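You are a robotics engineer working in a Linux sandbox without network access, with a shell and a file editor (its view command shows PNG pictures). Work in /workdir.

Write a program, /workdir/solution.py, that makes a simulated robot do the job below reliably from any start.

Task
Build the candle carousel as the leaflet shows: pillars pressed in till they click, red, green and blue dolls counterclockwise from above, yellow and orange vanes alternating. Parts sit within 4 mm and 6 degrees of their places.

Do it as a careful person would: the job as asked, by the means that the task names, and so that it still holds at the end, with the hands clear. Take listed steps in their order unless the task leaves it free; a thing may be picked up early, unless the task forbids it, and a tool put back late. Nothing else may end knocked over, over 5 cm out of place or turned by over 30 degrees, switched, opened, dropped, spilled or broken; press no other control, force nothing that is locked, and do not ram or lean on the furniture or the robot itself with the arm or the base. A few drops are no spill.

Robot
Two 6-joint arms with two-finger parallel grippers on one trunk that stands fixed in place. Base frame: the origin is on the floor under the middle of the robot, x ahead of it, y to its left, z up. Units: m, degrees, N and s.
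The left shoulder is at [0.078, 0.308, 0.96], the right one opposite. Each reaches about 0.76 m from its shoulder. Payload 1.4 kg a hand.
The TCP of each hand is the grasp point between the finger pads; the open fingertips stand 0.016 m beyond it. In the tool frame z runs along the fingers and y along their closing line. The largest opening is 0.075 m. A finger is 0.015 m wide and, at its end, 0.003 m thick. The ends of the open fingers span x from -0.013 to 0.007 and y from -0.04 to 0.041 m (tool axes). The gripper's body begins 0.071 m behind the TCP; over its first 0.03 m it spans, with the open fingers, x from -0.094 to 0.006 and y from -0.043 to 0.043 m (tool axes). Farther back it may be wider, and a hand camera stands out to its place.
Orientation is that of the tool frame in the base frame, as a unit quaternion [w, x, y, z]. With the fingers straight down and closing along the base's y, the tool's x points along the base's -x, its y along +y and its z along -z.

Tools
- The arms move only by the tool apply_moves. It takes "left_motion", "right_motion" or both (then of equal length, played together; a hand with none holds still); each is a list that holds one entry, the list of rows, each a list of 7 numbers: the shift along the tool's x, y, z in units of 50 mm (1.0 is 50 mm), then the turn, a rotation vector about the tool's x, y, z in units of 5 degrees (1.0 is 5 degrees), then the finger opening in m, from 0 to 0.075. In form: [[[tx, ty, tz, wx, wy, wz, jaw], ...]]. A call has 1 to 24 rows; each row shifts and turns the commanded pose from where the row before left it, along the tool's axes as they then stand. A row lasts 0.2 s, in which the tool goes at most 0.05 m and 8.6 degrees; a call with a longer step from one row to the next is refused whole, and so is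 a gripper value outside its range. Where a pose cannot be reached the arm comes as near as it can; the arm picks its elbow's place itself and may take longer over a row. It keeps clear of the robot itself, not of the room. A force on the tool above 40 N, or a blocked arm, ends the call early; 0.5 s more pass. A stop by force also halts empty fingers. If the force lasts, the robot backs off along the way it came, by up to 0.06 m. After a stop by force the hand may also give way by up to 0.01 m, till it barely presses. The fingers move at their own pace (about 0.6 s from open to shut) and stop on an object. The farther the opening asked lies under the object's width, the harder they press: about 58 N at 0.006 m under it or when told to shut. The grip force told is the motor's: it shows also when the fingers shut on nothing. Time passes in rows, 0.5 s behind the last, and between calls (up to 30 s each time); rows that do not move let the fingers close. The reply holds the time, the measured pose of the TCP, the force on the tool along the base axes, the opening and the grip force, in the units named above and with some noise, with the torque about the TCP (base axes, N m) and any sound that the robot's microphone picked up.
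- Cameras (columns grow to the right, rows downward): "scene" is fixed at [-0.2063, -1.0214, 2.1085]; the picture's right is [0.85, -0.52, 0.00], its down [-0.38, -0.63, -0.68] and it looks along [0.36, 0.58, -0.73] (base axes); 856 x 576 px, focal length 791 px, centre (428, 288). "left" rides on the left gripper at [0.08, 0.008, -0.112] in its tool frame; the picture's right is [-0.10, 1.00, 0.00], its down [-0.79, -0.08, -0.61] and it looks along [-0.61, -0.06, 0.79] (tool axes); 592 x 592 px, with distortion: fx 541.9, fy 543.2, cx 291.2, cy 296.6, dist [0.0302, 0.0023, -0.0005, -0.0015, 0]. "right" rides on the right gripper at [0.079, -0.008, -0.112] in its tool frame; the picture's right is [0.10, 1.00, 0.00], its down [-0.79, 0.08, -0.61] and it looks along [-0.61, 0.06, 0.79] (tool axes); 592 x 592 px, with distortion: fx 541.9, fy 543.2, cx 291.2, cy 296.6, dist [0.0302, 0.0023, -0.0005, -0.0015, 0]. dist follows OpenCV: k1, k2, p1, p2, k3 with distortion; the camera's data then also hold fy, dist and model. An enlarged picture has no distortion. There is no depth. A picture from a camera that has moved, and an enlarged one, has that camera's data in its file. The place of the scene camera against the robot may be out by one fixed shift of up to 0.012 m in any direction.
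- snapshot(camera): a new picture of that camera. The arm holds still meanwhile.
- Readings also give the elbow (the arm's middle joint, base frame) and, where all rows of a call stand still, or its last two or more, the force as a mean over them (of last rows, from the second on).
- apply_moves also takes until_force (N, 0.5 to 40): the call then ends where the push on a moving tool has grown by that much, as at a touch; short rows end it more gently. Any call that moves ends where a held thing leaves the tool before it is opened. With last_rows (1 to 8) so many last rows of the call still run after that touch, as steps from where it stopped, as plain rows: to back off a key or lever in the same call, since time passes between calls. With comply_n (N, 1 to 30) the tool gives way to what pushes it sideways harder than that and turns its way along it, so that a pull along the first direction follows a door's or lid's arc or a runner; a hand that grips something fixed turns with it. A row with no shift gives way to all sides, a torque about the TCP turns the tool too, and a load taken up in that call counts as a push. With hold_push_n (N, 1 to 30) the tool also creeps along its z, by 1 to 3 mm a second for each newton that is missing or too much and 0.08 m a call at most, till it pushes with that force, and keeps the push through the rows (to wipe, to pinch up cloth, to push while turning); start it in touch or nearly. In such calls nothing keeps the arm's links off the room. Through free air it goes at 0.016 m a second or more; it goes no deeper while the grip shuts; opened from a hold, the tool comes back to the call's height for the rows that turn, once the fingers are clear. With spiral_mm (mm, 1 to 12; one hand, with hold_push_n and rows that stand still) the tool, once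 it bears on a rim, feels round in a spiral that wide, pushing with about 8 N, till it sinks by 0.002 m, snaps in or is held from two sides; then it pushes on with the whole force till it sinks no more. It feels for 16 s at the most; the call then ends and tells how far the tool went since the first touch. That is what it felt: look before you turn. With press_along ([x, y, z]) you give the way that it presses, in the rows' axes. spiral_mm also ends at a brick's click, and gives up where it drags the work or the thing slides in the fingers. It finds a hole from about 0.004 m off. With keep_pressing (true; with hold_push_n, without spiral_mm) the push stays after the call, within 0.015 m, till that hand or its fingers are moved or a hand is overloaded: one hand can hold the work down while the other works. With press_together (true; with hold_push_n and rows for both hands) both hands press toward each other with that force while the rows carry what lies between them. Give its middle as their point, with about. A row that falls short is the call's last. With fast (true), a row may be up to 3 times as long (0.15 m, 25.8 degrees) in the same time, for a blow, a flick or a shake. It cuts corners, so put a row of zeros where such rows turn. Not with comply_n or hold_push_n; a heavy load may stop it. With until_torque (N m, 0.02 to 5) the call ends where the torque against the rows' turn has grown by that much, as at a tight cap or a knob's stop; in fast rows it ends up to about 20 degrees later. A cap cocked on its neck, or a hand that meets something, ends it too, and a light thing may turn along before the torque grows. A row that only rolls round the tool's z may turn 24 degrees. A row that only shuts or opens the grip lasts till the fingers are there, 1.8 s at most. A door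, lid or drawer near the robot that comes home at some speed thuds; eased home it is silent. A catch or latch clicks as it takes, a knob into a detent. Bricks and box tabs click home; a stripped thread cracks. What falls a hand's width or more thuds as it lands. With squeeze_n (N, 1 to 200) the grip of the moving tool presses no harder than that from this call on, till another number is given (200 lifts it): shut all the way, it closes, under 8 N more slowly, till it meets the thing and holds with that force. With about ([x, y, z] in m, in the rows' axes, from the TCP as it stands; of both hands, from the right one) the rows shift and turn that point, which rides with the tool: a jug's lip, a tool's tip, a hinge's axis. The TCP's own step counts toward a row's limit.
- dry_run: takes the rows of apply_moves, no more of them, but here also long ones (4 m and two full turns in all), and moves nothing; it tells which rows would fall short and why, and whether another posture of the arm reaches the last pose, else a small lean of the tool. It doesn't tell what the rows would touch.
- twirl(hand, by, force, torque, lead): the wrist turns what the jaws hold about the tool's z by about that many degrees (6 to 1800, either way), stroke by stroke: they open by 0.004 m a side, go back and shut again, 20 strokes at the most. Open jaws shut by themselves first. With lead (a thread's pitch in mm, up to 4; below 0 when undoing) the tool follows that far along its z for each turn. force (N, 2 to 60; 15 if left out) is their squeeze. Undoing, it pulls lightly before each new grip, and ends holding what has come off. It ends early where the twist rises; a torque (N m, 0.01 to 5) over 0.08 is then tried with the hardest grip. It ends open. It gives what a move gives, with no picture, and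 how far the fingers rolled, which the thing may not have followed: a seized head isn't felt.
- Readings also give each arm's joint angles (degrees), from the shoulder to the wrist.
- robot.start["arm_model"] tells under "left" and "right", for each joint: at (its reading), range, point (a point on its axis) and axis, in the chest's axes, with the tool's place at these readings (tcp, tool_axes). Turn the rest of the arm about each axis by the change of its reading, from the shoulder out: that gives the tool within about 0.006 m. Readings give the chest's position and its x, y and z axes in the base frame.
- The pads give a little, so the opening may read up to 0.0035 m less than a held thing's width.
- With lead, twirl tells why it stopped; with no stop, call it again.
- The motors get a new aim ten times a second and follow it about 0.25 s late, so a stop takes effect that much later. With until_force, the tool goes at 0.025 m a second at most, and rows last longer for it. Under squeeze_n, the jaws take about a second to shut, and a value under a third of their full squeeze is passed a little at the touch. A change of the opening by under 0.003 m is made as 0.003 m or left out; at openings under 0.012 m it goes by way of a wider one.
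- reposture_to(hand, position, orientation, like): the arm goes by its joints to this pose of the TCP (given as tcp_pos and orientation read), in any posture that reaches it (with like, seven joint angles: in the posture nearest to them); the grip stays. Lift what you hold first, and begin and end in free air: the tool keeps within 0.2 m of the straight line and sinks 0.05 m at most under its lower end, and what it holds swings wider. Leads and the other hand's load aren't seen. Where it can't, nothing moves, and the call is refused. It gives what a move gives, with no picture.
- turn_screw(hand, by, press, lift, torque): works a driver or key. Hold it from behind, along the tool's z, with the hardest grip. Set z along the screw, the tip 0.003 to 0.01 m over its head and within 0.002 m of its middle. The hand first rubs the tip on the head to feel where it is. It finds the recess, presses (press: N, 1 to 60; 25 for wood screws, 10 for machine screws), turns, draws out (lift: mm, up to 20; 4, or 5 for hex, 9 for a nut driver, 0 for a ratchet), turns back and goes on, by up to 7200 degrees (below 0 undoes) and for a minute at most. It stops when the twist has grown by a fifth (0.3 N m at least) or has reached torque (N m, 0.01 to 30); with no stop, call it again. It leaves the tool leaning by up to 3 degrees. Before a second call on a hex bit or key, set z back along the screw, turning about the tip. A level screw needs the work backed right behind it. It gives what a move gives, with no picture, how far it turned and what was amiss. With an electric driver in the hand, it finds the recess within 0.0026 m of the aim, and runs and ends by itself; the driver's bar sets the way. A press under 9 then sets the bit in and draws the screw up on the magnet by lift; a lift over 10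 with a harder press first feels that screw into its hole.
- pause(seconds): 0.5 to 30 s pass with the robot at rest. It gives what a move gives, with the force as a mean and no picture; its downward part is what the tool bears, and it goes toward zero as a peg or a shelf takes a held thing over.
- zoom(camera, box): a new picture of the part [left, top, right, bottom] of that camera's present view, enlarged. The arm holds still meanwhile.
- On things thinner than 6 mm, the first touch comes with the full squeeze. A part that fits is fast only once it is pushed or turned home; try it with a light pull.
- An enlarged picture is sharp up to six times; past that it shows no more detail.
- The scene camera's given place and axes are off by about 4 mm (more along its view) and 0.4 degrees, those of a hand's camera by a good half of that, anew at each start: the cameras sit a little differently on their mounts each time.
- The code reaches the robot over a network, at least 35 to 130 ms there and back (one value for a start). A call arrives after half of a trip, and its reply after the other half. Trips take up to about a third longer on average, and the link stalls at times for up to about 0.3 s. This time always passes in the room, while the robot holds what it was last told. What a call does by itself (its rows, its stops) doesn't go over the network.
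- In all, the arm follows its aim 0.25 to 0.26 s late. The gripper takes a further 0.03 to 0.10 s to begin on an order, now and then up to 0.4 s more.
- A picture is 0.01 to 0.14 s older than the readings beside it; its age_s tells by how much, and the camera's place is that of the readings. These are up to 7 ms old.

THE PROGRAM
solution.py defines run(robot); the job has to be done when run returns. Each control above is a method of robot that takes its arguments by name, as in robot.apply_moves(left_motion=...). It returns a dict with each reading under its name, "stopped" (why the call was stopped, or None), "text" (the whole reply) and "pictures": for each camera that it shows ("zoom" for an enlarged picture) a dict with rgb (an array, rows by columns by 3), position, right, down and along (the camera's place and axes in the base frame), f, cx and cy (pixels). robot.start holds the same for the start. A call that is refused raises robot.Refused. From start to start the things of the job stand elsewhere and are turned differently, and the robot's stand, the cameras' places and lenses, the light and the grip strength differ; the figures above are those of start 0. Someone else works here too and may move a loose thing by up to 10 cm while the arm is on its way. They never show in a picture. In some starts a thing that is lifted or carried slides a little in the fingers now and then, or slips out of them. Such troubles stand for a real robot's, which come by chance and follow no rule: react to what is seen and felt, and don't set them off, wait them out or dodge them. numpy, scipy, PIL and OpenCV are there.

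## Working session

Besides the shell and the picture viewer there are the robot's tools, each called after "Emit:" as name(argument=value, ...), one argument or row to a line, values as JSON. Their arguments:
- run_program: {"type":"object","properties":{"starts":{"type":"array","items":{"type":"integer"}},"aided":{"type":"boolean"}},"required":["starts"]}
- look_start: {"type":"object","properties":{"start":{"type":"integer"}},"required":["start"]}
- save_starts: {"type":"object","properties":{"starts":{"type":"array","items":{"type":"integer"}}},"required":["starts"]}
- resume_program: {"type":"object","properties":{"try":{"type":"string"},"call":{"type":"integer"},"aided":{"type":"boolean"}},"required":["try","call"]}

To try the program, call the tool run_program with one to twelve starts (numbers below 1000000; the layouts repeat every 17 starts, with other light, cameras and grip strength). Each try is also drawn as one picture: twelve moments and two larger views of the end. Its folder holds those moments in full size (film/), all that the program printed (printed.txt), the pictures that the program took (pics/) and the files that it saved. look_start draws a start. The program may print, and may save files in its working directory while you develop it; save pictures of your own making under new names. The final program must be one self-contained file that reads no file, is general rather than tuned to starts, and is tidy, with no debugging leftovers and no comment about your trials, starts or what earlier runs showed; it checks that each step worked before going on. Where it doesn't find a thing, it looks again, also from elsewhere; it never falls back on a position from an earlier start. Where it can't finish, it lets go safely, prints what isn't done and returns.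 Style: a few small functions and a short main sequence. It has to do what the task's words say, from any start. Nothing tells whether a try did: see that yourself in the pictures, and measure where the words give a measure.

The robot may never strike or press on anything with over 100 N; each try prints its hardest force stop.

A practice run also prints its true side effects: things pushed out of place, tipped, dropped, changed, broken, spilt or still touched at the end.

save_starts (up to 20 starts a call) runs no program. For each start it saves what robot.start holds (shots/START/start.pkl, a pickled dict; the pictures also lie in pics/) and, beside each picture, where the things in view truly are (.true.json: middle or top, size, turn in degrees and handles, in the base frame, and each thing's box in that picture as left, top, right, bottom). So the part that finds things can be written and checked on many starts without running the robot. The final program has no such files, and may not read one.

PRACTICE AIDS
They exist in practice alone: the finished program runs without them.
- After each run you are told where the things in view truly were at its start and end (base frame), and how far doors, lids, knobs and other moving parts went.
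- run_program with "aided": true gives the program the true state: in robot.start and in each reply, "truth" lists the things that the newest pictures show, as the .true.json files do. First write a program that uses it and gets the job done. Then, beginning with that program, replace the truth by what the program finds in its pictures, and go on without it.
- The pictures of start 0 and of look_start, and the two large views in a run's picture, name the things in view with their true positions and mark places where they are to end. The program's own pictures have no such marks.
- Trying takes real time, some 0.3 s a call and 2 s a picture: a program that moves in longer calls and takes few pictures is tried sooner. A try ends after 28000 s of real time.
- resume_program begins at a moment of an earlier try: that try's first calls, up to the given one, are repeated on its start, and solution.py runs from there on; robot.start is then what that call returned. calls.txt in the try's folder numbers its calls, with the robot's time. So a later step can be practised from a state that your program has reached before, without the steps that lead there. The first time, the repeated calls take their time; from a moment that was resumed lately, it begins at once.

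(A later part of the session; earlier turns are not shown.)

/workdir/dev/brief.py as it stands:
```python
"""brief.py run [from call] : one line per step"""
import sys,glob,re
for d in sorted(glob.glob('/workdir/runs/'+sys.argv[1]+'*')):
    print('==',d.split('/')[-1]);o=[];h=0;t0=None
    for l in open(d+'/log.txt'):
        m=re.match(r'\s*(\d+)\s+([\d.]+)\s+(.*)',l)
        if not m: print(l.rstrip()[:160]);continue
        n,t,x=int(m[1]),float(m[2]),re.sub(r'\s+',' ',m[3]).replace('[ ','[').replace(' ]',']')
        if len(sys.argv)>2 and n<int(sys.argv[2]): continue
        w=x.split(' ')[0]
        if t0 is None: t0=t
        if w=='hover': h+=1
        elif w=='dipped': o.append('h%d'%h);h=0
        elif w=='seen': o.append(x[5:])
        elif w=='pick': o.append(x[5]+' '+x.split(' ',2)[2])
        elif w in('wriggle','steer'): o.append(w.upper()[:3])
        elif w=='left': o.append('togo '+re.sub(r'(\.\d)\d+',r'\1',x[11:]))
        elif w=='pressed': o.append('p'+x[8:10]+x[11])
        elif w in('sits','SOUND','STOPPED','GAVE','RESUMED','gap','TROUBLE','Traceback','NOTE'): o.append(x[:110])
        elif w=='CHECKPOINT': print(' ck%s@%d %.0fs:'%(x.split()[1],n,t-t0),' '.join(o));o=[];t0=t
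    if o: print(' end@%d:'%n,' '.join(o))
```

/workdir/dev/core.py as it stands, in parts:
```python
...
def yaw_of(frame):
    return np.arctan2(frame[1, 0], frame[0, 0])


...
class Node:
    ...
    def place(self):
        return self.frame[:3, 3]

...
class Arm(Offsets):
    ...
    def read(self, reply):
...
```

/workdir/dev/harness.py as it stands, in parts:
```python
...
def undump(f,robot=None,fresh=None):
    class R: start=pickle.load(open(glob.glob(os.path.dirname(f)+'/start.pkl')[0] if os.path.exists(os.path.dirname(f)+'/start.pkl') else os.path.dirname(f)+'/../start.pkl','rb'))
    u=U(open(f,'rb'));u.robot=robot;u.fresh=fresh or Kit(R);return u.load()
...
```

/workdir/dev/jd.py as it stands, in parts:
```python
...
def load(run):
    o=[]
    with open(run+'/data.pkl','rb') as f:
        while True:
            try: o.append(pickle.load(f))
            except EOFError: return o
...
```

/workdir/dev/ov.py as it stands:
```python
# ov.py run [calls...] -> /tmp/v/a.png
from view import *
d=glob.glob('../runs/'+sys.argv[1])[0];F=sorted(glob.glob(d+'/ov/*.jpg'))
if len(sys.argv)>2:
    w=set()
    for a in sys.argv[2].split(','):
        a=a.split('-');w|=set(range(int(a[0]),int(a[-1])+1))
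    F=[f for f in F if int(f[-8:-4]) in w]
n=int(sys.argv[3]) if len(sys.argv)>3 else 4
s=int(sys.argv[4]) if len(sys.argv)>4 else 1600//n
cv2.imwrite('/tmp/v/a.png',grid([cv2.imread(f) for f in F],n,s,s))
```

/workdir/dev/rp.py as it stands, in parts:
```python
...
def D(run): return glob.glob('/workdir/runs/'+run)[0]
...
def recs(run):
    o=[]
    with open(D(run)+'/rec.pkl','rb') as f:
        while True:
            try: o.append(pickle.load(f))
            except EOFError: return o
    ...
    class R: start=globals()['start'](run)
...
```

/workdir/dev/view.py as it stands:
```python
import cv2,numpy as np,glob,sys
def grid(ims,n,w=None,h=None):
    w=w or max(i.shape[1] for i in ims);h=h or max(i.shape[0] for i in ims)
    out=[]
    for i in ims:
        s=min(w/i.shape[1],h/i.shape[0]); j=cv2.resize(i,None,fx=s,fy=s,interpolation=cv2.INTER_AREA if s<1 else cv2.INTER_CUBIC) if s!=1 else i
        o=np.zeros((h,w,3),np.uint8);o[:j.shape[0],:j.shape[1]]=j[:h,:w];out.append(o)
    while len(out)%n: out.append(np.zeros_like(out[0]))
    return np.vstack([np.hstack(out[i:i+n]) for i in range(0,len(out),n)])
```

Emit:
run_program(
  starts=[5,16,13,0],
  aided=true,
)

```text
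start 5: the program ran to its end; ended at 838 s after 553 calls; force stops 1, the hardest at 40 N; side effects: none; picture: runs/019_start5/film.png
truly, at the start (base frame, m): carousel base middle [0.565, 0.049, 0.75], turned -90.0 degrees; doll turntable middle [0.379, 0.343, 0.834], turned -86.0 degrees; red carousel doll middle [0.488, 0.215, 0.773], turned -108.0 degrees; green carousel doll middle [0.502, 0.317, 0.773], turned -114.0 degrees; blue carousel doll middle [0.523, 0.271, 0.773], turned -86.0 degrees; carousel bridge middle [0.587, 0.274, 0.747], turned -84.0 degrees; yellow vane middle [0.436, -0.124, 0.766], turned 6.0 degrees; orange vane middle [0.44, -0.174, 0.766], turned 6.0 degrees; yellow vane middle [0.455, -0.323, 0.766], turned 6.0 degrees; orange vane middle [0.445, -0.224, 0.766], turned 6.0 degrees; yellow vane middle [0.46, -0.373, 0.766], turned 6.0 degrees; orange vane middle [0.45, -0.273, 0.766], turned 6.0 degrees; tea light middle [0.638, -0.166, 0.748], turned -88.0 degrees; tea light middle [0.547, -0.125, 0.748], turned -116.0 degrees; tea light middle [0.598, -0.273, 0.748], turned -120.0 degrees; tea light middle [0.609, -0.358, 0.748], turned -73.0 degrees
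truly, at the end (base frame, m): carousel base middle [0.493, 0.042, 0.75], turned -45.0 degrees; doll turntable middle [0.493, 0.042, 0.833], turned -129.0 degrees; red carousel doll middle [0.488, 0.215, 0.773], turned -108.0 degrees; green carousel doll middle [0.502, 0.317, 0.773], turned -114.0 degrees; blue carousel doll middle [0.523, 0.271, 0.773], turned -86.0 degrees; carousel bridge middle [0.493, 0.042, 0.883], turned -45.0 degrees; rotor hub middle [0.675, 0.436, 0.762], turned -121.0 degrees; yellow vane middle [0.436, -0.124, 0.766], turned 6.0 degrees; orange vane middle [0.44, -0.174, 0.766], turned 6.0 degrees; yellow vane middle [0.455, -0.323, 0.766], turned 6.0 degrees; orange vane middle [0.445, -0.224, 0.766], turned 6.0 degrees; yellow vane middle [0.46, -0.373, 0.766], turned 6.0 degrees; orange vane middle [0.45, -0.273, 0.766], turned 6.0 degrees; tea light middle [0.638, -0.166, 0.748], turned -88.0 degrees; tea light middle [0.547, -0.125, 0.748], turned -116.0 degrees; tea light middle [0.598, -0.273, 0.748], turned -120.0 degrees
(**k);S.calls+=1;S.t=r.get('time',S.t);S.last=r
           ~~~~~~~~~~~~^^
Refused: row 1 steps farther than a row can; nothing moved

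start 16: the program ran to its end; ended at 401 s after 265 calls; force stops 0; side effects: none; picture: runs/019_start16/film.png
truly, at the start (base frame, m): carousel base middle [0.531, 0.046, 0.75], turned -92.0 degrees; doll turntable middle [0.423, 0.423, 0.834], turned -101.0 degrees; red carousel doll middle [0.619, 0.231, 0.773], turned -93.0 degrees; green carousel doll middle [0.566, 0.253, 0.773], turned -81.0 degrees; blue carousel doll middle [0.499, 0.296, 0.773], turned -68.0 degrees; carousel bridge middle [0.693, 0.291, 0.747], turned -98.0 degrees; rotor hub middle [0.581, 0.427, 0.762], turned -89.0 degrees; yellow vane middle [0.435, -0.137, 0.766], turned -5.0 degrees; orange vane middle [0.43, -0.187, 0.766], turned -5.0 degrees; yellow vane middle [0.416, -0.336, 0.766], turned -5.0 degrees; orange vane middle [0.426, -0.237, 0.766], turned -5.0 degrees; yellow vane middle [0.412, -0.386, 0.766], turned -5.0 degrees; orange vane middle [0.421, -0.287, 0.766], turned -5.0 degrees; tea light middle [0.574, -0.157, 0.748], turned -101.0 degrees; tea light middle [0.639, -0.12, 0.748], turned -87.0 degrees; tea light middle [0.565, -0.262, 0.748], turned -83.0 degrees
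truly, at the end (base frame, m): carousel base middle [0.469, 0.026, 0.75], turned -59.0 degrees; doll turntable middle [0.469, 0.026, 0.833], turned -156.0 degrees; red carousel doll middle [0.597, 0.236, 0.773], turned -97.0 degrees; green carousel doll middle [0.566, 0.253, 0.773], turned -81.0 degrees; blue carousel doll middle [0.499, 0.296, 0.773], turned -68.0 degrees; carousel bridge middle [0.642, 0.289, 0.747], turned -109.0 degrees; rotor hub middle [0.581, 0.427, 0.762], turned -89.0 degrees; yellow vane middle [0.435, -0.137, 0.766], turned -5.0 degrees; orange vane middle [0.43, -0.187, 0.766], turned -5.0 degrees; yellow vane middle [0.416, -0.336, 0.766], turned -5.0 degrees; orange vane middle [0.426, -0.237, 0.766], turned -5.0 degrees; yellow vane middle [0.412, -0.386, 0.766], turned -5.0 degrees; orange vane middle [0.421, -0.287, 0.766], turned -5.0 degrees; tea light middle [0.574, -0.157, 0.748], turned -101.0 degrees; tea light middle [0.639, -0.12, 0.748], turned -87.0 degrees; tea light middle [0.565, -0.262, 0.748], turned -83.0 degrees
FAILED step 5 the bridge cannot be moved on

start 13: the program ran to its end; ended at 541 s after 327 calls; force stops 0; side effects: pyr base on the floor; pyr table on the floor; pyr pillar0 on the floor; pyr pillar1 on the floor; pyr light0 on the floor; pyr light1 on the floor; picture: runs/019_start13/film.png
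truly, at the start (base frame, m): carousel base middle [0.522, 0.037, 0.75], turned -92.0 degrees; doll turntable middle [0.406, 0.416, 0.834], turned -77.0 degrees; red carousel doll middle [0.507, 0.221, 0.773], turned -84.0 degrees; green carousel doll middle [0.526, 0.342, 0.773], turned -90.0 degrees; blue carousel doll middle [0.525, 0.27, 0.773], turned -88.0 degrees; carousel bridge middle [0.615, 0.285, 0.747], turned -57.0 degrees; rotor hub middle [0.574, 0.489, 0.762], turned -86.0 degrees; yellow vane middle [0.419, -0.173, 0.766], turned 7.0 degrees; orange vane middle [0.425, -0.223, 0.766], turned 7.0 degrees; yellow vane middle [0.444, -0.372, 0.766], turned 7.0 degrees; orange vane middle [0.431, -0.273, 0.766], turned 7.0 degrees; yellow vane middle [0.45, -0.421, 0.766], turned 7.0 degrees; orange vane middle [0.437, -0.322, 0.766], turned 7.0 degrees; tea light middle [0.512, -0.126, 0.748], turned -94.0 degrees; tea light middle [0.517, -0.2, 0.748], turned -58.0 degrees; tea light middle [0.611, -0.177, 0.748], turned -128.0 degrees
truly, at the end (base frame, m): doll turntable middle [0.227, 0.257, 0.032], turned 139.0 degrees; red carousel doll middle [0.507, 0.221, 0.773], turned -84.0 degrees; green carousel doll middle [0.526, 0.342, 0.773], turned -90.0 degrees; blue carousel doll middle [0.525, 0.27, 0.773], turned -88.0 degrees; carousel bridge middle [0.615, 0.285, 0.747], turned -57.0 degrees; rotor hub middle [0.574, 0.489, 0.762], turned -86.0 degrees; yellow vane middle [0.419, -0.173, 0.766], turned 7.0 degrees; orange vane middle [0.425, -0.223, 0.766], turned 7.0 degrees; yellow vane middle [0.444, -0.372, 0.766], turned 7.0 degrees; orange vane middle [0.431, -0.273, 0.766], turned 7.0 degrees; yellow vane middle [0.45, -0.421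, 0.766], turned 7.0 degrees; orange vane middle [0.437, -0.322, 0.766], turned 7.0 degrees; tea light middle [0.286, 0.105, 0.008], turned -45.0 degrees; tea light middle [0.422, 0.212, 0.008], turned 128.0 degrees; tea light middle [0.611, -0.177, 0.748], turned -128.0 degrees; tea light middle [0.676, -0.383, 0.748], turned -74.0 degrees
FAILED step 7 not found: base

start 0: the program ran to its end; ended at 1364 s after 919 calls; force stops 1, the hardest at 40 N; side effects: pyr light0 on the floor; picture: runs/019_start0/film.png
truly, at the start (base frame, m): carousel base middle [0.562, 0.048, 0.75], turned -90.0 degrees; doll turntable middle [0.415, 0.415, 0.834], turned -104.0 degrees; green carousel doll middle [0.533, 0.33, 0.773], turned -68.0 degrees; carousel bridge middle [0.639, 0.271, 0.747], turned -74.0 degrees; rotor hub middle [0.571, 0.438, 0.762], turned -102.0 degrees; yellow vane middle [0.424, -0.166, 0.766], turned 6.0 degrees; orange vane middle [0.429, -0.216, 0.766], turned 6.0 degrees; yellow vane middle [0.445, -0.365, 0.766], turned 6.0 degrees; orange vane middle [0.435, -0.266, 0.766], turned 6.0 degrees; yellow vane middle [0.451, -0.415, 0.766], turned 6.0 degrees; orange vane middle [0.44, -0.315, 0.766], turned 6.0 degrees; tea light middle [0.641, -0.133, 0.748], turned -90.0 degrees; tea light middle [0.549, -0.149, 0.748], turned -71.0 degrees; tea light middle [0.542, -0.267, 0.748], turned -124.0 degrees; tea light middle [0.548, -0.342, 0.748], turned -125.0 degrees; turned pillar middle [0.392, 0.323, 0.82], turned -104.0 degrees
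truly, at the end (base frame, m): carousel base middle [0.495, 0.03, 0.75], turned 125.0 degrees; doll turntable middle [0.496, 0.03, 0.833], turned 22.0 degrees; red carousel doll middle [0.542, 0.214, 0.773], turned -90.0 degrees; green carousel doll middle [0.533, 0.33, 0.773], turned -68.0 degrees; blue carousel doll middle [0.498, 0.236, 0.773], turned -82.0 degrees; carousel bridge middle [0.639, 0.271, 0.747], turned -74.0 degrees; rotor hub middle [0.571, 0.438, 0.762], turned -102.0 degrees; yellow vane middle [0.424, -0.166, 0.766], turned 6.0 degrees; orange vane middle [0.429, -0.216, 0.766], turned 6.0 degrees; yellow vane middle [0.445, -0.365, 0.766], turned 6.0 degrees; orange vane middle [0.435, -0.266, 0.766], turned 6.0 degrees; yellow vane middle [0.451, -0.415, 0.766], turned 6.0 degrees; orange vane middle [0.44, -0.315, 0.766], turned 7.0 degrees; tea light middle [0.164, -0.317, 0.008], turned -108.0 degrees; tea light middle [0.406, 0.046, 0.763], turned -52.0 degrees; tea light middle [0.584, 0.015, 0.763], turned 82.0 degrees
FAILED step 9 not found: tea light
```

```bash
cd /workdir/dev; python3 - <<'E'
s=open('brief.py').read()
s=s.replace("elif w=='seen': o.append(x[5:])","elif w=='seen': o.append(x[5:].split(']')[0]+']')").replace("o.append(x[:110])","o.append(('@%d '%n if w in('TROUBLE','SOUND','STOPPED') else '')+x[:100])")
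open('brief.py','w').write(s)
E
python3 brief.py 019 | cut -c1-1500
```

```text
== 019_start0
 ck1@15 25s: NOTE tints [53. -149. -116. -126. 106. 104.]
 ck2@32 29s: STE togo [-73.7 -5.4 0.] 44.9 gap 8.3 togo [-6.4 -0.7 -0.] 0.6
 ck3@168 178s: l turntable gap 9.2 h14 [0.5 0.3 15.5] h1 [-1. -0.2 12.3] h1 [-0.5 -0.1 13.8] h2 [1. 0.2 18.1] h3 [0.2 1.5 17.9] h6 [-0.1 -0.8 14.5] h5 [-0.1 1. 14.] h6 [0.1 0.9 18.1] h1 [-2.2 0.4 15.3] h7 [-1.1 -0.4 4.2] [-1. -0.3 1.2] sits [0.3 -0.3 0.8] [0.8 0.4 -0.]
 ck4@206 58s: l pillar gap 17.2 h7 [-0.2 0.2 5.6] [-0.2 0.1 1.4] p12F @201 SOUND ['heard: snap'] p20T sits [-0.1 -0.1 0.5] [0.8 -0.1 0.]
 ck5@276 100s: l pillar gap 17.2 h2 [-0. -0.2 11.7] h1 [0.8 0. 11.3] h1 [1.6 -0. 10.8] [0.9 -0.3 11.4] h6 [-0.1 -0.1 11.1] h8 [1.7 0.3 11.] [2.6 0.6 -0.4] p12F @271 SOUND ['heard: snap'] p20T @272 STOPPED stopped in row 2 (left hand): the force on the tool passed its limit at 40 N (the readings a sits [-0.2 1.1 -0.3] [1. 0.5 -0.]
 ck6@306 53s: r tea light gap 37.0 h4 [-0.4 -0.1 -0.1] sits [-0.4 -0.2 0.2] [0.3 -0.4 0.]
 ck7@348 70s: r tea light gap 37.0 @321 TROUBLE the tea light is not where it should be h9 [0.6 -0.9 0.8] sits [-0.5 0.7 0.5] [0.1 -0.4 0.]
 ck8@393 85s: STE togo [1.6 -6.9 0.] 178.0 gap 8.3 togo [-9.3 19.5 0.] 93.3 gap 8.3 togo [-7.4 8.2 0.] 2.6
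 ck9@820 593s: r tea light gap 37.0 h6 [-0. 0. 5.2] h1 [0. 0. 5.2] h2 [-0.2 0.1 5.3] h6 [0.8 0.6 5.2] h3 [-0.1 -0.3 5.1] h1 [-0.3 -0.1 5.2] h6 [-0.3 -0. 5.2] h10 [0.3 0. 5.2] h5 [-0.3 1.8 5.] h3 [-0.3 0.5 5.] h2 [-0.1 -0.2 4.9] h1 [-0.5 -0.5 4.9] @525 TROUBLE the tea light did not go in h11 [0.1 0.1 5.3] h1 [-0.2 0.2 5.3] h4 [0.4 0.3 5.5] h1 [0.3 0.3 5.5] h1 [0.2 0.3 5.6] h4 [-0.3 0.2 5.3] h6 [-1. 0.2 5.] h13 [0.3 -0.4 5.2] h8 [0.2 -0.3 5.1] h3 [-0.5 0.6 5.1] h1 [-0.4 0.5 5.2] h5 [-0.2 0.4 5.1] @668 TROUBLE the tea light did not go in h8 [0.2 0.2 4.9] h2 [0.2 0.2 5.1] h1 [0.3 0.2 5.1] h10 [0.3 -0. 5.3] h6 [-0.1 0.6 5.2] h2 [-0.4 0.3 5.2] h9 [0.9 -0.2 5.1] h2 [-0.3 0.3 5.1] h2 [0.7 -0.5 5.2] h5 [-0.5 0.9 5.1] h5 [-0.3 -0.1 5.] h3 [-0.2 0.2 5.1] @805 TROUBLE the tea light did not go in h3 [0.1 -0. 0.3] sits [-0.5 0. 0.3] [0.6 -0.4 0.]
 end@919: r tea light gap 37.0 @833 TROUBLE the tea light is not where it should be @836 STOPPED stopped in row 8 (right hand): the held thing left the tool; the commanded pose is now the m @836 SOUND ['heard: thud, thud'] @836 TROUBLE the right arm was stopped on its way @863 TROUBLE not found: tea light @891 TROUBLE not found: tea light @919 TROUBLE not found: tea light GAVE UP not found: tea light
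== 019_start13
 ck1@15 26s: NOTE tints [41. -151. -111. -128. 114. 109.]
 ck2@32 28s: STE togo [-34.6 -4.9 0.] 45.3 gap 8.1 togo [15.3 -2.6 -0.] 11.6
 ck3@100 96s: l turntable gap 9.2 h10 [-0.3 -0.8 12.7] h1 [1.7 0.2 13.9] h9 [-0.2 -0.4 9.2] [-0.4 -0.3 0.5] sits [-0. -0.5 0.7] [0.5 0. -0.]
 ck4@130 48s: l pillar gap 17.1 h3 [-0.2 -0.3 8.7] [-0. -0. 1.2] p12F @125 SOUND ['heard: snap'] p20T sits [-0. -0. 0.7] [1.2 -0.2 0.]
 ck5@164 55s: l pillar gap 16.9 h5 [0.3 0.7 10.9] [0.8 0.8 0.5] p12F @159 SOUND ['heard: snap'] p20T sits [0. -0.2 -0.8] [1. -0.3 0.]
 ck6@198 59s: r tea light gap 36.9 h6 [-0.9 -0.5 -0.4] sits [-0.4 -0.1 0.2] [0.2 -0.4 0.]
 ck7@224 40s: r tea light gap 36.9 h3 [1.4 -1.2 0.6] sits [-0.4 0.1 0.1] [0. -0.5 0.]
 end@327: STE togo [18. -5. 0.] -169.9 gap 8.1 @235 STOPPED stopped in row 24 (right hand): the held thing left the tool; the commanded pose is now the  @238 TROUBLE a pose is out of reach @241 SOUND ['heard: thud, thud, thud, thud'] STE togo [42.2 -36.4 0.] -49.9 @244 TROUBLE the base is not where it should be @271 TROUBLE not found: base @299 TROUBLE not found: base @327 TROUBLE not found: base GAVE UP not found: base
== 019_start16
 ck1@15 25s: NOTE tints [0. -66. -156. -124. 123. 111.]
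 ck2@32 28s: STE togo [-46. -21.6 0.] 45.0 gap 8.2 togo [13.4 0. 0.] 11.0
 ck3@62 46s: l turntable gap 9.4 h3 [-1.7 -0.6 5.7] [-1.7 -0.7 1.5] sits [0.2 -0.5 0.6] [1.2 0.6 -0.]
 ck4@94 49s: l pillar gap 17.2 h4 [-0.3 -0.1 6.3] [-0.1 -0. 1.3] p12F @89 SOUND ['heard: snap'] p20T sits [-0. 0. 0.7] [1.3 0. -0.]
 ck5@202 149s: l pillar gap 17.2 h8 [-1.5 -0.7 11.] [-1.9 -1. 11.3] h2 [0.4 -0. 11.1] h1 [-0.8 -0.6 11.7] h1 [-0.4 -0.1 11.] h1 [-1.9 -0.8 11.7] h8 [-1.3 -0.8 11.6] h4 [-0.4 1.3 11.6] h1 [-0.5 1.5 11.6] h3 [-1.1 -0.3 11.6] h1 [-0.7 0.2 11.] h1 [-0.3 0.6 10.7] [0.6 0.8 0.6] p12F @197 SOUND ['heard: snap'] p20T sits [0.1 0.4 -0.5] [1.1 0.4 -0.]
 end@265: STE togo [-84.2 -6.4 0.] -16.1 togo [-69.2 -6.2 0.] -11.7 @227 TROUBLE a pose is out of reach STE togo [-77.6 -4.1 0.] -11.6 togo [-52.1 -4.2 0.] -8.4 togo [-35.2 -4. -0.] -5.4 @258 TROUBLE the bridge cannot be moved on STE togo [-35.2 -4. -0.] -5.4 @261 TROUBLE the bridge cannot be moved on STE togo [-35.2 -4. -0.] -5.4 @263 TROUBLE the bridge cannot be moved on STE togo [-35.2 -4. -0.] -5.4 @265 TROUBLE the bridge cannot be moved on GAVE UP the bridge cannot be moved on
== 019_start5
 ck1@15 23s: NOTE tints [0. -102. -145. -102. 119. 111.]
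 ck2@32 29s: STE togo [-78.2 -7.7 0.] 45.2 gap 8.3 togo [-5.2 0.2 0.] 0.9
 ck3@68 55s: l turntable gap 9.2 h5 [-0.8 0. 6.5] [-0.8 -0. 1.] sits [-0.1 -0.3 0.7] [1. 0. -0.]
 ck4@102 53s: l pillar gap 16.9 h5 [-0.1 -0.2 7.8] [-0.1 -0.2 1.4] p12F @97 SOUND ['heard: snap'] p20T sits [-0. -0.2 0.4] [0.7 -0.3 0.]
 ck5@158 85s: r pillar gap 17.1 h10 [-0.3 -0.4 12.2] h1 [-0.2 -0.1 12.2] h1 [0.3 1.3 7.7] [0.3 1.3 1.1] p12F @153 SOUND ['heard: snap'] p20T @154 STOPPED stopped in row 2 (right hand): the force on the tool passed its limit at 40 N (the readings  sits [-0.2 0.1 -0.7] [0.9 1.5 -0.]
 ck6@532 553s: l bridge gap 0.0 @180 TROUBLE the fingers missed the bridge l bridge gap 24.8 h13 [-0.9 -0.4 26.1] h1 [-2.9 -0.8 26.2] h8 [-0.3 -0.2 26.] h1 [-0.9 -0.3 26.] h1 [-0.7 -0.2 26.1] h6 [-1. 0. 26.1] h3 [-0.7 0.1 26.1] h7 [1.7 -0.6 26.2] h6 [0.5 -0.4 26.1] h2 [1.1 -0.8 26.5] h4 [1.2 2. 26.] h16 [-0.9 0.9 26.1] @365 TROUBLE the bridge did not go in h5 [-0.1 0.2 26.2] h3 [-0.9 -0.4 26.6] h1 [0. -0.4 26.2] h4 [-0.3 -0.9 26.] h5 [-1.1 0.3 26.2] h11 [1.1 -1. 26.2] h8 [1.3 -1.1 26.2] h10 [-0.9 -0.4 26.2] h12 [-1.8 0.1 26.3] h10 [-0.3 -0.1 19.1] [0.7 0.5 -1.5] sits [0.4 0.7 -1.4] [-0.1 0.1 -0.1]
  File "/workdir/dev/harness.py", line 101, in run
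    step();checkpoint(kit,k+1)
    ~~~~^^
  File "solution.py", line 13, in <lambda>
    return [lambda x=x:c.persist(k,*x) for x in L]
                       ~~~~~~~~~^^^^^^
  File "/workdir/dev/core.py", line 1413, in persist
    return step(kit, *details)
  File "/workdir/dev/core.py", line 1370, in fit_hub
    arm = install(kit, [kit.hub], Seat(kit.turntable, spot(0, 0, SHAFT_TOP)))
  File "/workdir/dev/core.py", line 1302, in install
    arm, part = fetch(kit, parts, seat)
                ~~~~~^^^^^^^^^^^^^^^^^^
  File "/workdir/dev/core.py", line 1297, in fetch
    pick(*grasp)
    ~~~~^^^^^^^^
  File "/workdir/dev/harness.py", line 82, in w
    try: r=fn(*a,**k)
           ~~^^^^^^^^
  File "/workdir/dev/core.py", line 1097, in pick
    reach(arm, part, grip, hold)
    ~~~~~^^^^^^^^^^^^^^^^^^^^^^^
  File "/workdir/dev/harness.py", line 82, in w
    try: r=fn(*a,**k)
           ~~^^^^^^^^
  File "/workdir/dev/core.py", line 1068, in reach
    travel(arm, part.frame @ hold @ BACK @ spot(0, 0, -15))
    ~~~~~~^^^^^^^^^^^^^^^^^^^^^^^^^^^^^^^^^^^^^^^^^^^^^^^^^
  File "/workdir/dev/harness.py", line 82, in w
    try: r=fn(*a,**k)
           ~~^^^^^^^^
  File "/workdir/dev/core.py", line 807, in travel
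    if not arm.follow(rows[:-1] + [(rows[-1] + ([arm.true] + rows)[-2]) / 2, rows[-1]]):
           ~~~~~~~~~~^^^^^^^^^^^^^^^^^^^^^^^^^^^^^^^^^^^^^^^^^^^^^^^^^^^^^^^^^^^^^^^^^^
  File "/workdir/dev/core.py", line 682, in follow
    if not self.send([start + 0.3 * lead() + 0.7 * lead(steps[0]), *aims, *ending]):
           ~~~~~~~~~^^^^^^^^^^^^^^^^^^^^^^^^^^^^^^^^^^^^^^^^^^^^^^^^^^^^^^^^^^^^^^^
  File "/workdir/dev/core.py", line 663, in send
    reply = self.robot.apply_moves(**{self.side + "_motion": [[row for _, _, row in rows[k:k + 24]]]}, **options)
  File "/workdir/dev/harness.py", line 22, in call
    r=getattr(s.r,n)(**k);S.calls+=1;S.t=r.get('time',S.t);S.last=r
           ~~~~~~~~~~~~^^
Refused: row 1 steps farther than a row can; nothing moved

 end@552: l hub gap 0.0 @549 TROUBLE the fingers missed the hub l hub Traceback (most recent call last):
```

```bash
cd /workdir/dev; awk '$1>=224 && $1<=244' ../runs/019_start13/log.txt | grep -v " J " | cut -c1-170; python3 ov.py 019_start13 224-244 4 420
```

```text
 224  353.9 CHECKPOINT 7 real 784 cpu 49 pics 89
 224  353.9 steer base
 224  353.9    left to go [18. -5.  0.] -169.9542063292759
 224  353.9    stroke 0 12 0 [np.int64(1), np.int64(0)] 11.407177740734774
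 224  353.9    stroke 1 12 0 [np.int64(1), np.int64(1)] 11.30498004754779
 224  353.9    stroke 2 12 0 [np.int64(1), np.int64(1)] 10.026278500238359
 224  353.9    stroke 3 12 0 [np.int64(1), np.int64(2)] 7.6678900916481085
 224  353.9    stroke 4 12 0 [np.int64(1), np.int64(6)] 6.513887864505925
 224  353.9    stroke 5 12 1 [np.int64(2), np.int64(8)] 5.322530071319446
 224  353.9    stroke 6 12 1 [np.int64(2), np.int64(8)] 5.322530071319446
 224  353.9    stroke 7 12 1 [np.int64(2), np.int64(8)] 5.322530071319446
 224  353.9    stroke 8 12 1 [np.int64(2), np.int64(8)] 5.322530071319446
 224  353.9    stroke 9 12 1 [np.int64(2), np.int64(8)] 4.892961568369761
 224  353.9  reach right base
 224  353.9   travel right
 226  360.1     fits pillar:0.63 reddol:0.80 holder:0.78 base:0.87
 228  363.2      miss [ -2.3  -1.6 -27.6] [ 0.3 -0.1 -0.1] z 22.6
 228  363.2     fits holder:0.86 reddol:0.84 base:0.86
 230  365.6      miss [ -2.5  -3.  -12.9] [ 0.4 -0.2 -0. ] z 11.5
 230  365.6     fits turnta:0.59 holder:0.80 reddol:0.85 base:0.83
 232  368.2      miss [-0.4  0.6 -0.3] [-0.1  0.  -0.1] z 0.5
 232  368.2  grab right base
 232  368.2     fits holder:0.77 base:0.81
 234  370.6      gap 8.1
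 234  370.6  drag right base
 235  376.7   STOPPED stopped in row 24 (right hand): the held thing left the tool; the commanded pose is now the measured one
 236  380.1  let_go right
 238  382.1   FAILED a pose is out of reach
 238  382.1  FAILED a pose is out of reach
 238  382.1 TROUBLE a pose is out of reach
 238  382.1 recover
 240  384.0  travel right
 241  389.5   SOUND ['heard: thud, thud, thud, thud']
 242  391.1 steer base
 242  391.1    left to go [ 42.2 -36.4   0. ] -49.901114596691116
 242  391.1    stroke 0 6 0 [np.int64(2), np.int64(0)] 11.424471810564556
 242  391.1    stroke 1 6 0 [np.int64(2), np.int64(0)] 11.41404872790003
 242  391.1    stroke 2 6 0 [np.int64(2), np.int64(0)] 11.319791930236427
 242  391.1    stroke 3 6 0 [np.int64(2), np.int64(0)] 11.136447924595565
 242  391.1    stroke 4 6 0 [np.int64(2), np.int64(0)] 10.863105513204383
 242  391.1    stroke 5 6 0 [np.int64(2), np.int64(0)] 10.504228285011726
 242  391.1    stroke 6 6 0 [np.int64(2), np.int64(0)] 10.07007022802144
 242  391.1  reach left base
 242  391.1   travel left
 244  396.8   FAILED the base is not where it should be
 244  396.8  FAILED the base is not where it should be
 244  396.8 TROUBLE the base is not where it should be
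 244  396.8 recover
 244  396.8    fits turnta:0.07 rack:0.84 base:0.02 base:0.02 base:0.02 base:0.02
```

```bash
cd /workdir/dev; ls ../runs/019_start13/film/; python3 - <<'E'
from rp import *
for n,name,k,r in recs('019_start13'):
    if 232<=n<=241 and name=='apply_moves': print(n,len(k['right_motion'][0]),r['right_tcp_pos'],r['right_joint angles'],r['right_force'],r['right_finger_gap'],r['stopped'] and r['stopped'][:40])
import pickle
with open(D('019_start13')+'/data.pkl','rb') as f:
    while 1:
        try: x=pickle.load(f)
        except EOFError: break
        if x[0]==236 and x[1]=='J': print(np.degrees(x[3][4]))
E
sed -n 1,200p ../runs/019_start13/calls.txt | tail -2 | cut -c1-200
```

```text
00_0s.png
01_26s.png
02_55s.png
03_84s.png
04_112s.png
05_143s.png
06_182s.png
07_230s.png
08_294s.png
09_363s.png
10_450s.png
11_541s.png
233 2 [0.582, 0.0073, 0.776] [24.9, 71.5, 0.0, 43.5, 36.2, 58.8, -45.5] [7.9, 2.8, 1.3] 0.0081 None
234 2 [0.5821, 0.0068, 0.7759] [24.8, 71.5, 0.0, 43.6, 36.1, 58.8, -45.5] [-7.2, -1.9, -0.3] 0.0081 None
235 24 [0.4789, -0.0688, 0.7791] [33.6, 38.3, 0.0, 109.8, -5.5, 110.3, 26.4] [0.2, -0.4, 0.2] 0.0 stopped in row 24 (right hand): the held
236 14 [0.3566, 0.0042, 0.8259] [60.7, 59.6, 0.0, 62.0, 86.0, 143.3, 116.6] [-1.2, 0.1, 2.1] 0.0 None
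237 2 [0.3562, 0.0037, 0.8274] [60.8, 59.5, 0.0, 61.9, 86.4, 143.5, 116.6] [1.8, 4.7, 0.4] 0.0239 None
238 2 [0.3558, 0.004, 0.8274] [60.9, 59.5, 0.0, 61.9, 86.4, 143.5, 116.6] [-0.4, -0.6, 0.1] 0.0239 None
199 320.4 s apply_moves
200 320.5 s snapshotTraceback (most recent call last):
  File "<stdin>", line 3, in <module>
KeyError: 'right_motion'
```

View /workdir/runs/019_start13/film.png

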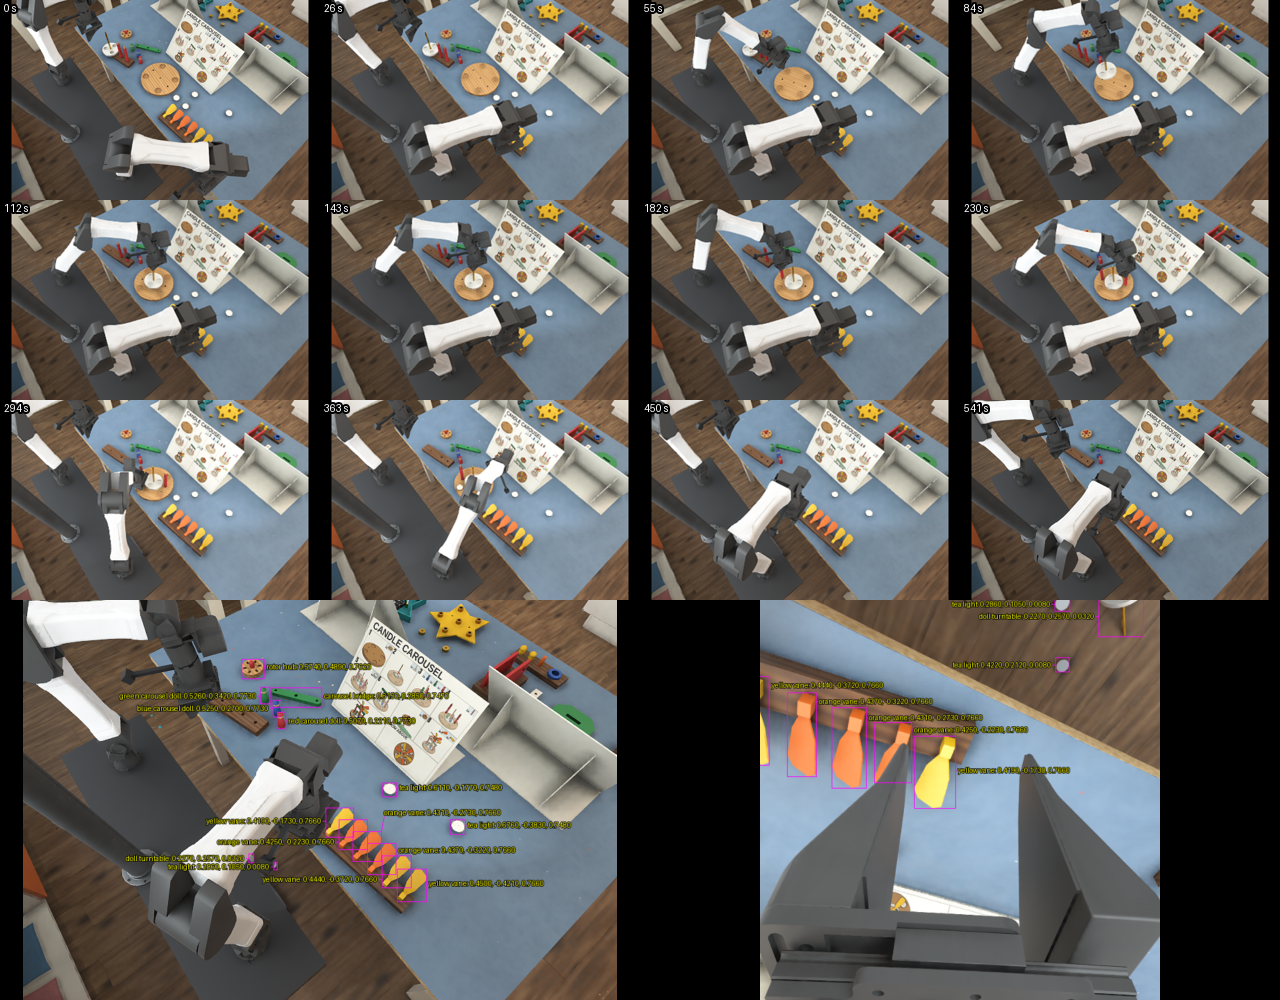

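```bash
cd /workdir/dev; grep -n "seen" ../runs/019_start0/log.txt | awk '$2>400 && $2<470' | cut -c1-120; grep "seen" ../runs/019_start0/log.txt | tail -2 | cut -c1-120; awk '$1>=318 && $1<=321 || $1>=830 && $1<=836' ../runs/019_start0/log.txt | grep "fits\|miss" | cut -c1-190; cat > ovz.py <<'E'
# ovz.py run calls cx cy half : zoomed crops (raw+overlay)
from view import *
d=glob.glob('../runs/'+sys.argv[1])[0];I=[]
cx,cy,h=[int(float(a)*1.5) for a in sys.argv[3:6]]
for n in sys.argv[2].split(','): I.append(cv2.imread(d+'/ov/%04d.jpg'%int(n))[max(cy-h,0):cy+h,max(cx-h,0):cx+h])
c=int(sys.argv[6]) if len(sys.argv)>6 else 3
cv2.imwrite('/tmp/v/a.png',grid(I,c,1500//c,1500//c))
E
python3 ov.py 019_start0 319,321,420,422,424,815,831,833 4 420
```

```text
697: 422  648.3     seen [-0.   0.   5.2] [ 0.9 -0.2  0. ]
705: 426  653.2     seen [0.  0.  5.2] [ 0.8 -0.2  0. ]
716: 432  660.8     seen [-0.2  0.1  5.3] [ 0.8 -0.2  0. ]
739: 446  679.5     seen [0.8 0.6 5.2] [ 0.8  0.1 -0. ]
753: 454  690.1     seen [-0.1 -0.3  5.1] [ 0.9 -0.2  0. ]
761: 458  695.0     seen [-0.3 -0.1  5.2] [ 0.8 -0.2  0. ]
 804 1164.8     seen [-0.2  0.2  5.1] [ 0.4 -0.3  0. ]
 815 1186.9     seen [ 0.1 -0.   0.3] [-0.5  0.4  0. ]
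 319  466.5     fits tealig:0.58
 321  473.0    fits turnta:0.61 bridge:0.84 reddol:0.85 holder:0.83 base:0.84 tealig:0.39 tealig:0.39 tealig:0.38 tealig:0.40
 833 1213.2    fits tealig:0.41 tealig:0.41 tealig:0.33 tealig:0.34
```

View /tmp/v/a.png

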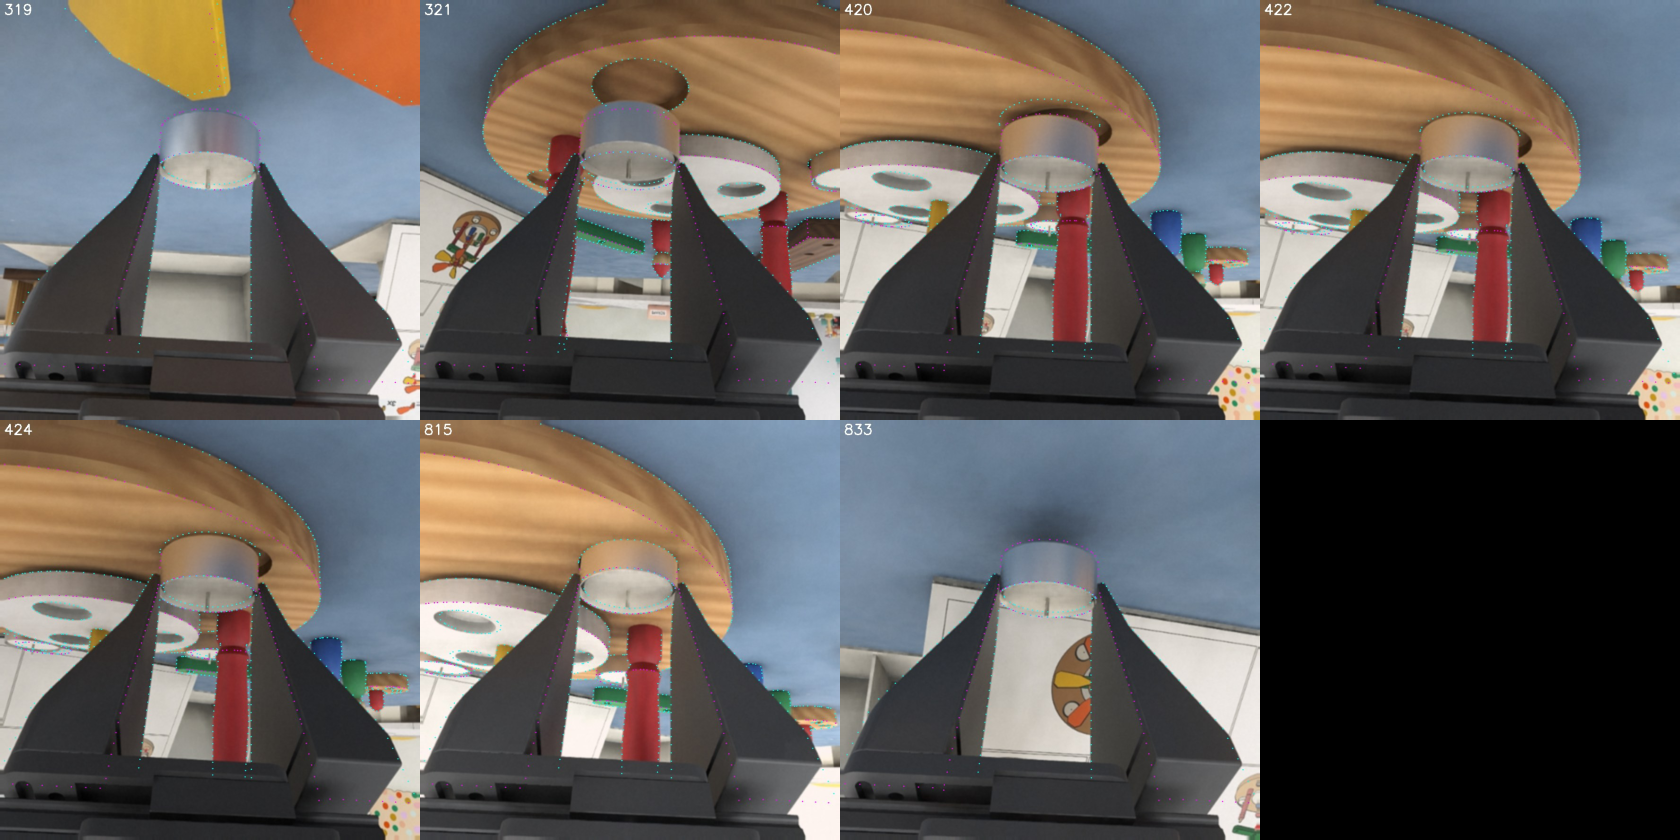

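```bash
cd /workdir/dev; cat > t9.py <<'E'
from rp import *
run=sys.argv[1];R={r[0]:r[3] for r in recs(run)}
for n in map(int,sys.argv[2].split(',')):
    k=undump(D(run)+'/st/%04d.pkl'%n);b=k.base;T=[t for t in R[n].get('truth',[]) if 'base' in t['name']]
    sd=np.sqrt(np.diag(k.world.cov)[b.terms])
    print(n,b.place[:2]*1e3,'%.1f'%(yaw_of(b.frame)/DEG),'sd yaw %.2f'%(sd[5]/DEG),T and (T[0]['centre'],T[0]['yaw']))
E
grep -n "fits" ../runs/019_start0/log.txt | awk '$2>366 && $2<424' | cut -c1-150; ls ../runs/019_start0/st | awk -F. '$1>366 && $1<426 {printf "%d,",$1}' | sed 's/,$//' > /tmp/l; python3 t9.py 019_start0 $(cat /tmp/l),803,815;  python3 ov.py 019_start0 370-392,409,410,411 4 420
```

```text
622: 368  552.4      fits holder:0.87 bluedo:0.53 base:0.62
626: 373  567.5     fits turnta:0.53 pillar:0.79 tealig:0.77 base:0.83
629: 375  570.8     fits turnta:0.51 tealig:0.77 base:0.82
632: 377  573.2     fits base:0.79
635: 379  575.5     fits base:0.81
638: 381  579.3     fits base:0.81
642: 383  583.1     fits base:0.82
650: 392  598.9   fits turnta:0.66 tealig:0.78 tealig:0.30 base:0.56
659: 397  611.9     fits base:0.78 tealig:0.75 tealig:0.81
662: 399  614.6     fits base:0.86 tealig:0.69 tealig:0.80
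665: 401  617.2     fits tealig:0.71 base:0.90 tealig:0.78
669: 403  619.9     fits tealig:0.65 tealig:0.72
675: 408  626.2     fits base:0.91 tealig:0.78 tealig:0.61
679: 410  631.6     fits turnta:0.77 hub:0.75 pillar:0.58 tealig:0.35 greend:0.83 bluedo:0.82 base:0.59 tealig:0.46 tealig:0.46 tealig:0.45 tealig:0.4
682: 412  634.4     fits turnta:0.74 hub:0.76 tealig:0.38 tealig:0.45 base:0.67 tealig:0.49 tealig:0.49 tealig:0.51 tealig:0.52
685: 414  637.1     fits turnta:0.77 hub:0.74 tealig:0.41 tealig:0.48 greend:0.85 base:0.66 tealig:0.52 tealig:0.52 tealig:0.52 tealig:0.54
688: 416  639.8     fits turnta:0.78 hub:0.76 tealig:0.45 greend:0.83 tealig:0.45 base:0.65 tealig:0.52 tealig:0.52 tealig:0.54 tealig:0.56
691: 418  642.6     fits turnta:0.77 hub:0.74 tealig:0.44 greend:0.82 tealig:0.42 base:0.64 tealig:0.50 tealig:0.50 tealig:0.52 tealig:0.41
694: 420  645.4    fits turnta:0.76 hub:0.74 pillar:0.60 tealig:0.42 greend:0.83 tealig:0.43 base:0.65 tealig:0.51 tealig:0.51 tealig:0.53 tealig:0.53
698: 422  648.3    fits turnta:0.76 hub:0.75 pillar:0.62 tealig:0.44 tealig:0.45 base:0.75 tealig:0.54 tealig:0.54 tealig:0.54 tealig:0.54
368 [489.4  40.4] 50.0 sd yaw 6.02 ([0.496, 0.015, 0.75], 38.0)
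373 [494.3  20.5] 39.6 sd yaw 0.58 ([0.496, 0.015, 0.75], 38.0)
375 [494.3  18.6] 38.6 sd yaw 0.56 ([0.496, 0.015, 0.75], 38.0)
377 [494.5  17.6] 38.6 sd yaw 0.56 ([0.496, 0.015, 0.75], 38.0)
379 [494.5  17.1] 38.6 sd yaw 0.57 ([0.496, 0.015, 0.75], 38.0)
381 [494.5  16.8] 38.6 sd yaw 0.58 ([0.496, 0.015, 0.75], 38.0)
383 [494.6  16.6] 38.5 sd yaw 0.58 ([0.496, 0.015, 0.75], 38.0)
392 [484.6  33.2] 132.4 sd yaw 6.03 ([0.495, 0.03, 0.75], 125.0)
397 [492.4  31.8] 130.4 sd yaw 0.27 ([0.495, 0.03, 0.75], 125.0)
399 [491.3  31.9] 130.6 sd yaw 0.23 ([0.495, 0.03, 0.75], 125.0)
401 [491.1  31.8] 130.6 sd yaw 0.22 ([0.495, 0.03, 0.75], 125.0)
403 [491.1  31.8] 130.6 sd yaw 0.22 ([0.495, 0.03, 0.75], 125.0)
408 [491.   31.8] 130.6 sd yaw 0.22 ([0.495, 0.03, 0.75], 125.0)
410 [490.9  31.8] 130.6 sd yaw 0.54 ([0.495, 0.03, 0.75], 125.0)
412 [491.4  31.2] 130.3 sd yaw 0.53 ([0.495, 0.03, 0.75], 125.0)
414 [490.5  31.5] 130.1 sd yaw 0.53 ([0.495, 0.03, 0.75], 125.0)
416 [490.8  31.4] 130.0 sd yaw 0.53 ([0.495, 0.03, 0.75], 125.0)
418 [491.1  31.3] 130.1 sd yaw 0.54 ([0.495, 0.03, 0.75], 125.0)
420 [491.4  31.4] 130.1 sd yaw 0.54 ([0.495, 0.03, 0.75], 125.0)
422 [491.4  31.5] 130.1 sd yaw 0.54 ([0.495, 0.03, 0.75], 125.0)
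424 [491.5  31.4] 130.0 sd yaw 0.54 ([0.495, 0.03, 0.75], 125.0)Traceback (most recent call last):
  File "/workdir/dev/t9.py", line 4, in <module>
    k=undump(D(run)+'/st/%04d.pkl'%n);b=k.base;T=[t for t in R[n].get('truth',[]) if 'base' in t['name']]
  File "/workdir/dev/harness.py", line 70, in undump
    u=U(open(f,'rb'));u.robot=robot;u.fresh=fresh or Kit(R);return u.load()
        ~~~~^^^^^^^^
FileNotFoundError: [Errno 2] No such file or directory: '/workdir/runs/019_start0/st/0803.pkl'
```

```bash
cd /workdir/dev; python3 - <<'E'
from rp import *
for n,name,k,r in recs('019_start0'):
    if (315<=n<=324 or 827<=n<=837) and name=='apply_moves':
        h='right' if 'right_motion' in k else 'left'
        print(n,h,len(k[h+'_motion'][0]),r['time'],r['right_tcp_pos'],r['right_finger_gap'],r['right_grip_force'],(r['stopped'] or '')[:40],[ (t['centre'],t.get('tilt')) for t in r.get('truth',[]) if 'light' in t['name'] and t['centre'][2]>.755][:0])
for n,name,k,r in recs('019_start0'):
    if n in(319,321,833): print(n,r['right_tcp_pos'],[(t['centre'],t.get('tilt')) for t in r.get('truth',[]) if 'light' in t['name'] and t['centre'][2]>.768])
E
python3 ovz.py 019_start0 316,319,321,828,833,392 296 200 150 2>&1 | tail -1;  ls ../runs/019_start0/ov | awk -F. '($1>310 && $1<325)||($1>824 && $1<836) {printf "%d,",$1}'
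```

```text
315 right 2 461.6 [0.5446, -0.3396, 0.7651] 0.0399 0.1  []
316 right 2 462.6 [0.5446, -0.3395, 0.7651] 0.037 14.2  []
317 right 6 464.3 [0.5418, -0.339, 0.7676] 0.037 14.2  []
318 right 8 466.5 [0.5424, -0.3389, 0.7855] 0.037 14.7  []
320 right 24 473.0 [0.4832, -0.0479, 0.8071] 0.037 14.1  []
322 left 2 474.6 [0.4833, -0.0477, 0.8072] 0.037 14.4  []
323 right 18 478.9 [0.2715, -0.357, 1.0101] 0.037 14.0  []
324 right 17 483.1 [0.4871, -0.0471, 0.807] 0.037 14.3  []
827 right 8 1207.0 [0.6332, -0.1322, 0.7644] 0.0518 0.2  []
829 right 2 1208.2 [0.6333, -0.1315, 0.7653] 0.0399 0.1  []
830 right 2 1209.2 [0.6331, -0.131, 0.7654] 0.037 14.6  []
831 right 6 1211.0 [0.6321, -0.1317, 0.7668] 0.037 14.4  []
832 right 8 1213.2 [0.6295, -0.1325, 0.7815] 0.037 14.3  []
834 left 2 1215.0 [0.6296, -0.1325, 0.782] 0.037 14.0  []
835 right 20 1219.7 [0.2638, -0.3625, 1.0115] 0.037 8.0  []
836 right 18 1223.2 [0.4362, -0.239, 0.8972] 0.0069 0.1 stopped in row 8 (right hand): the held  []
837 left 2 1224.2 [0.4362, -0.2391, 0.8972] 0.0 0.0  []
TypeError: 'NoneType' object is not subscriptable
312,314,319,321,826,828,833,Traceback (most recent call last):
  File "<stdin>", line 7, in <module>
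KeyError: 'right_tcp_pos'
```

```bash
cd /workdir/dev; python3 ovz.py 019_start0 314,319,321,828,833,420 296 200 130 && cp /tmp/v/a.png /tmp/v/b.png && python3 ov.py 019_start0 392 1 760 && python3 - <<'E'
import cv2,numpy as np
a=cv2.imread('/tmp/v/a.png');b=cv2.imread('/tmp/v/b.png');b=cv2.resize(b,(1140,760));cv2.imwrite('/tmp/v/a.png',np.hstack([b,a[:760]]))
E
```

```text
(no output)
```

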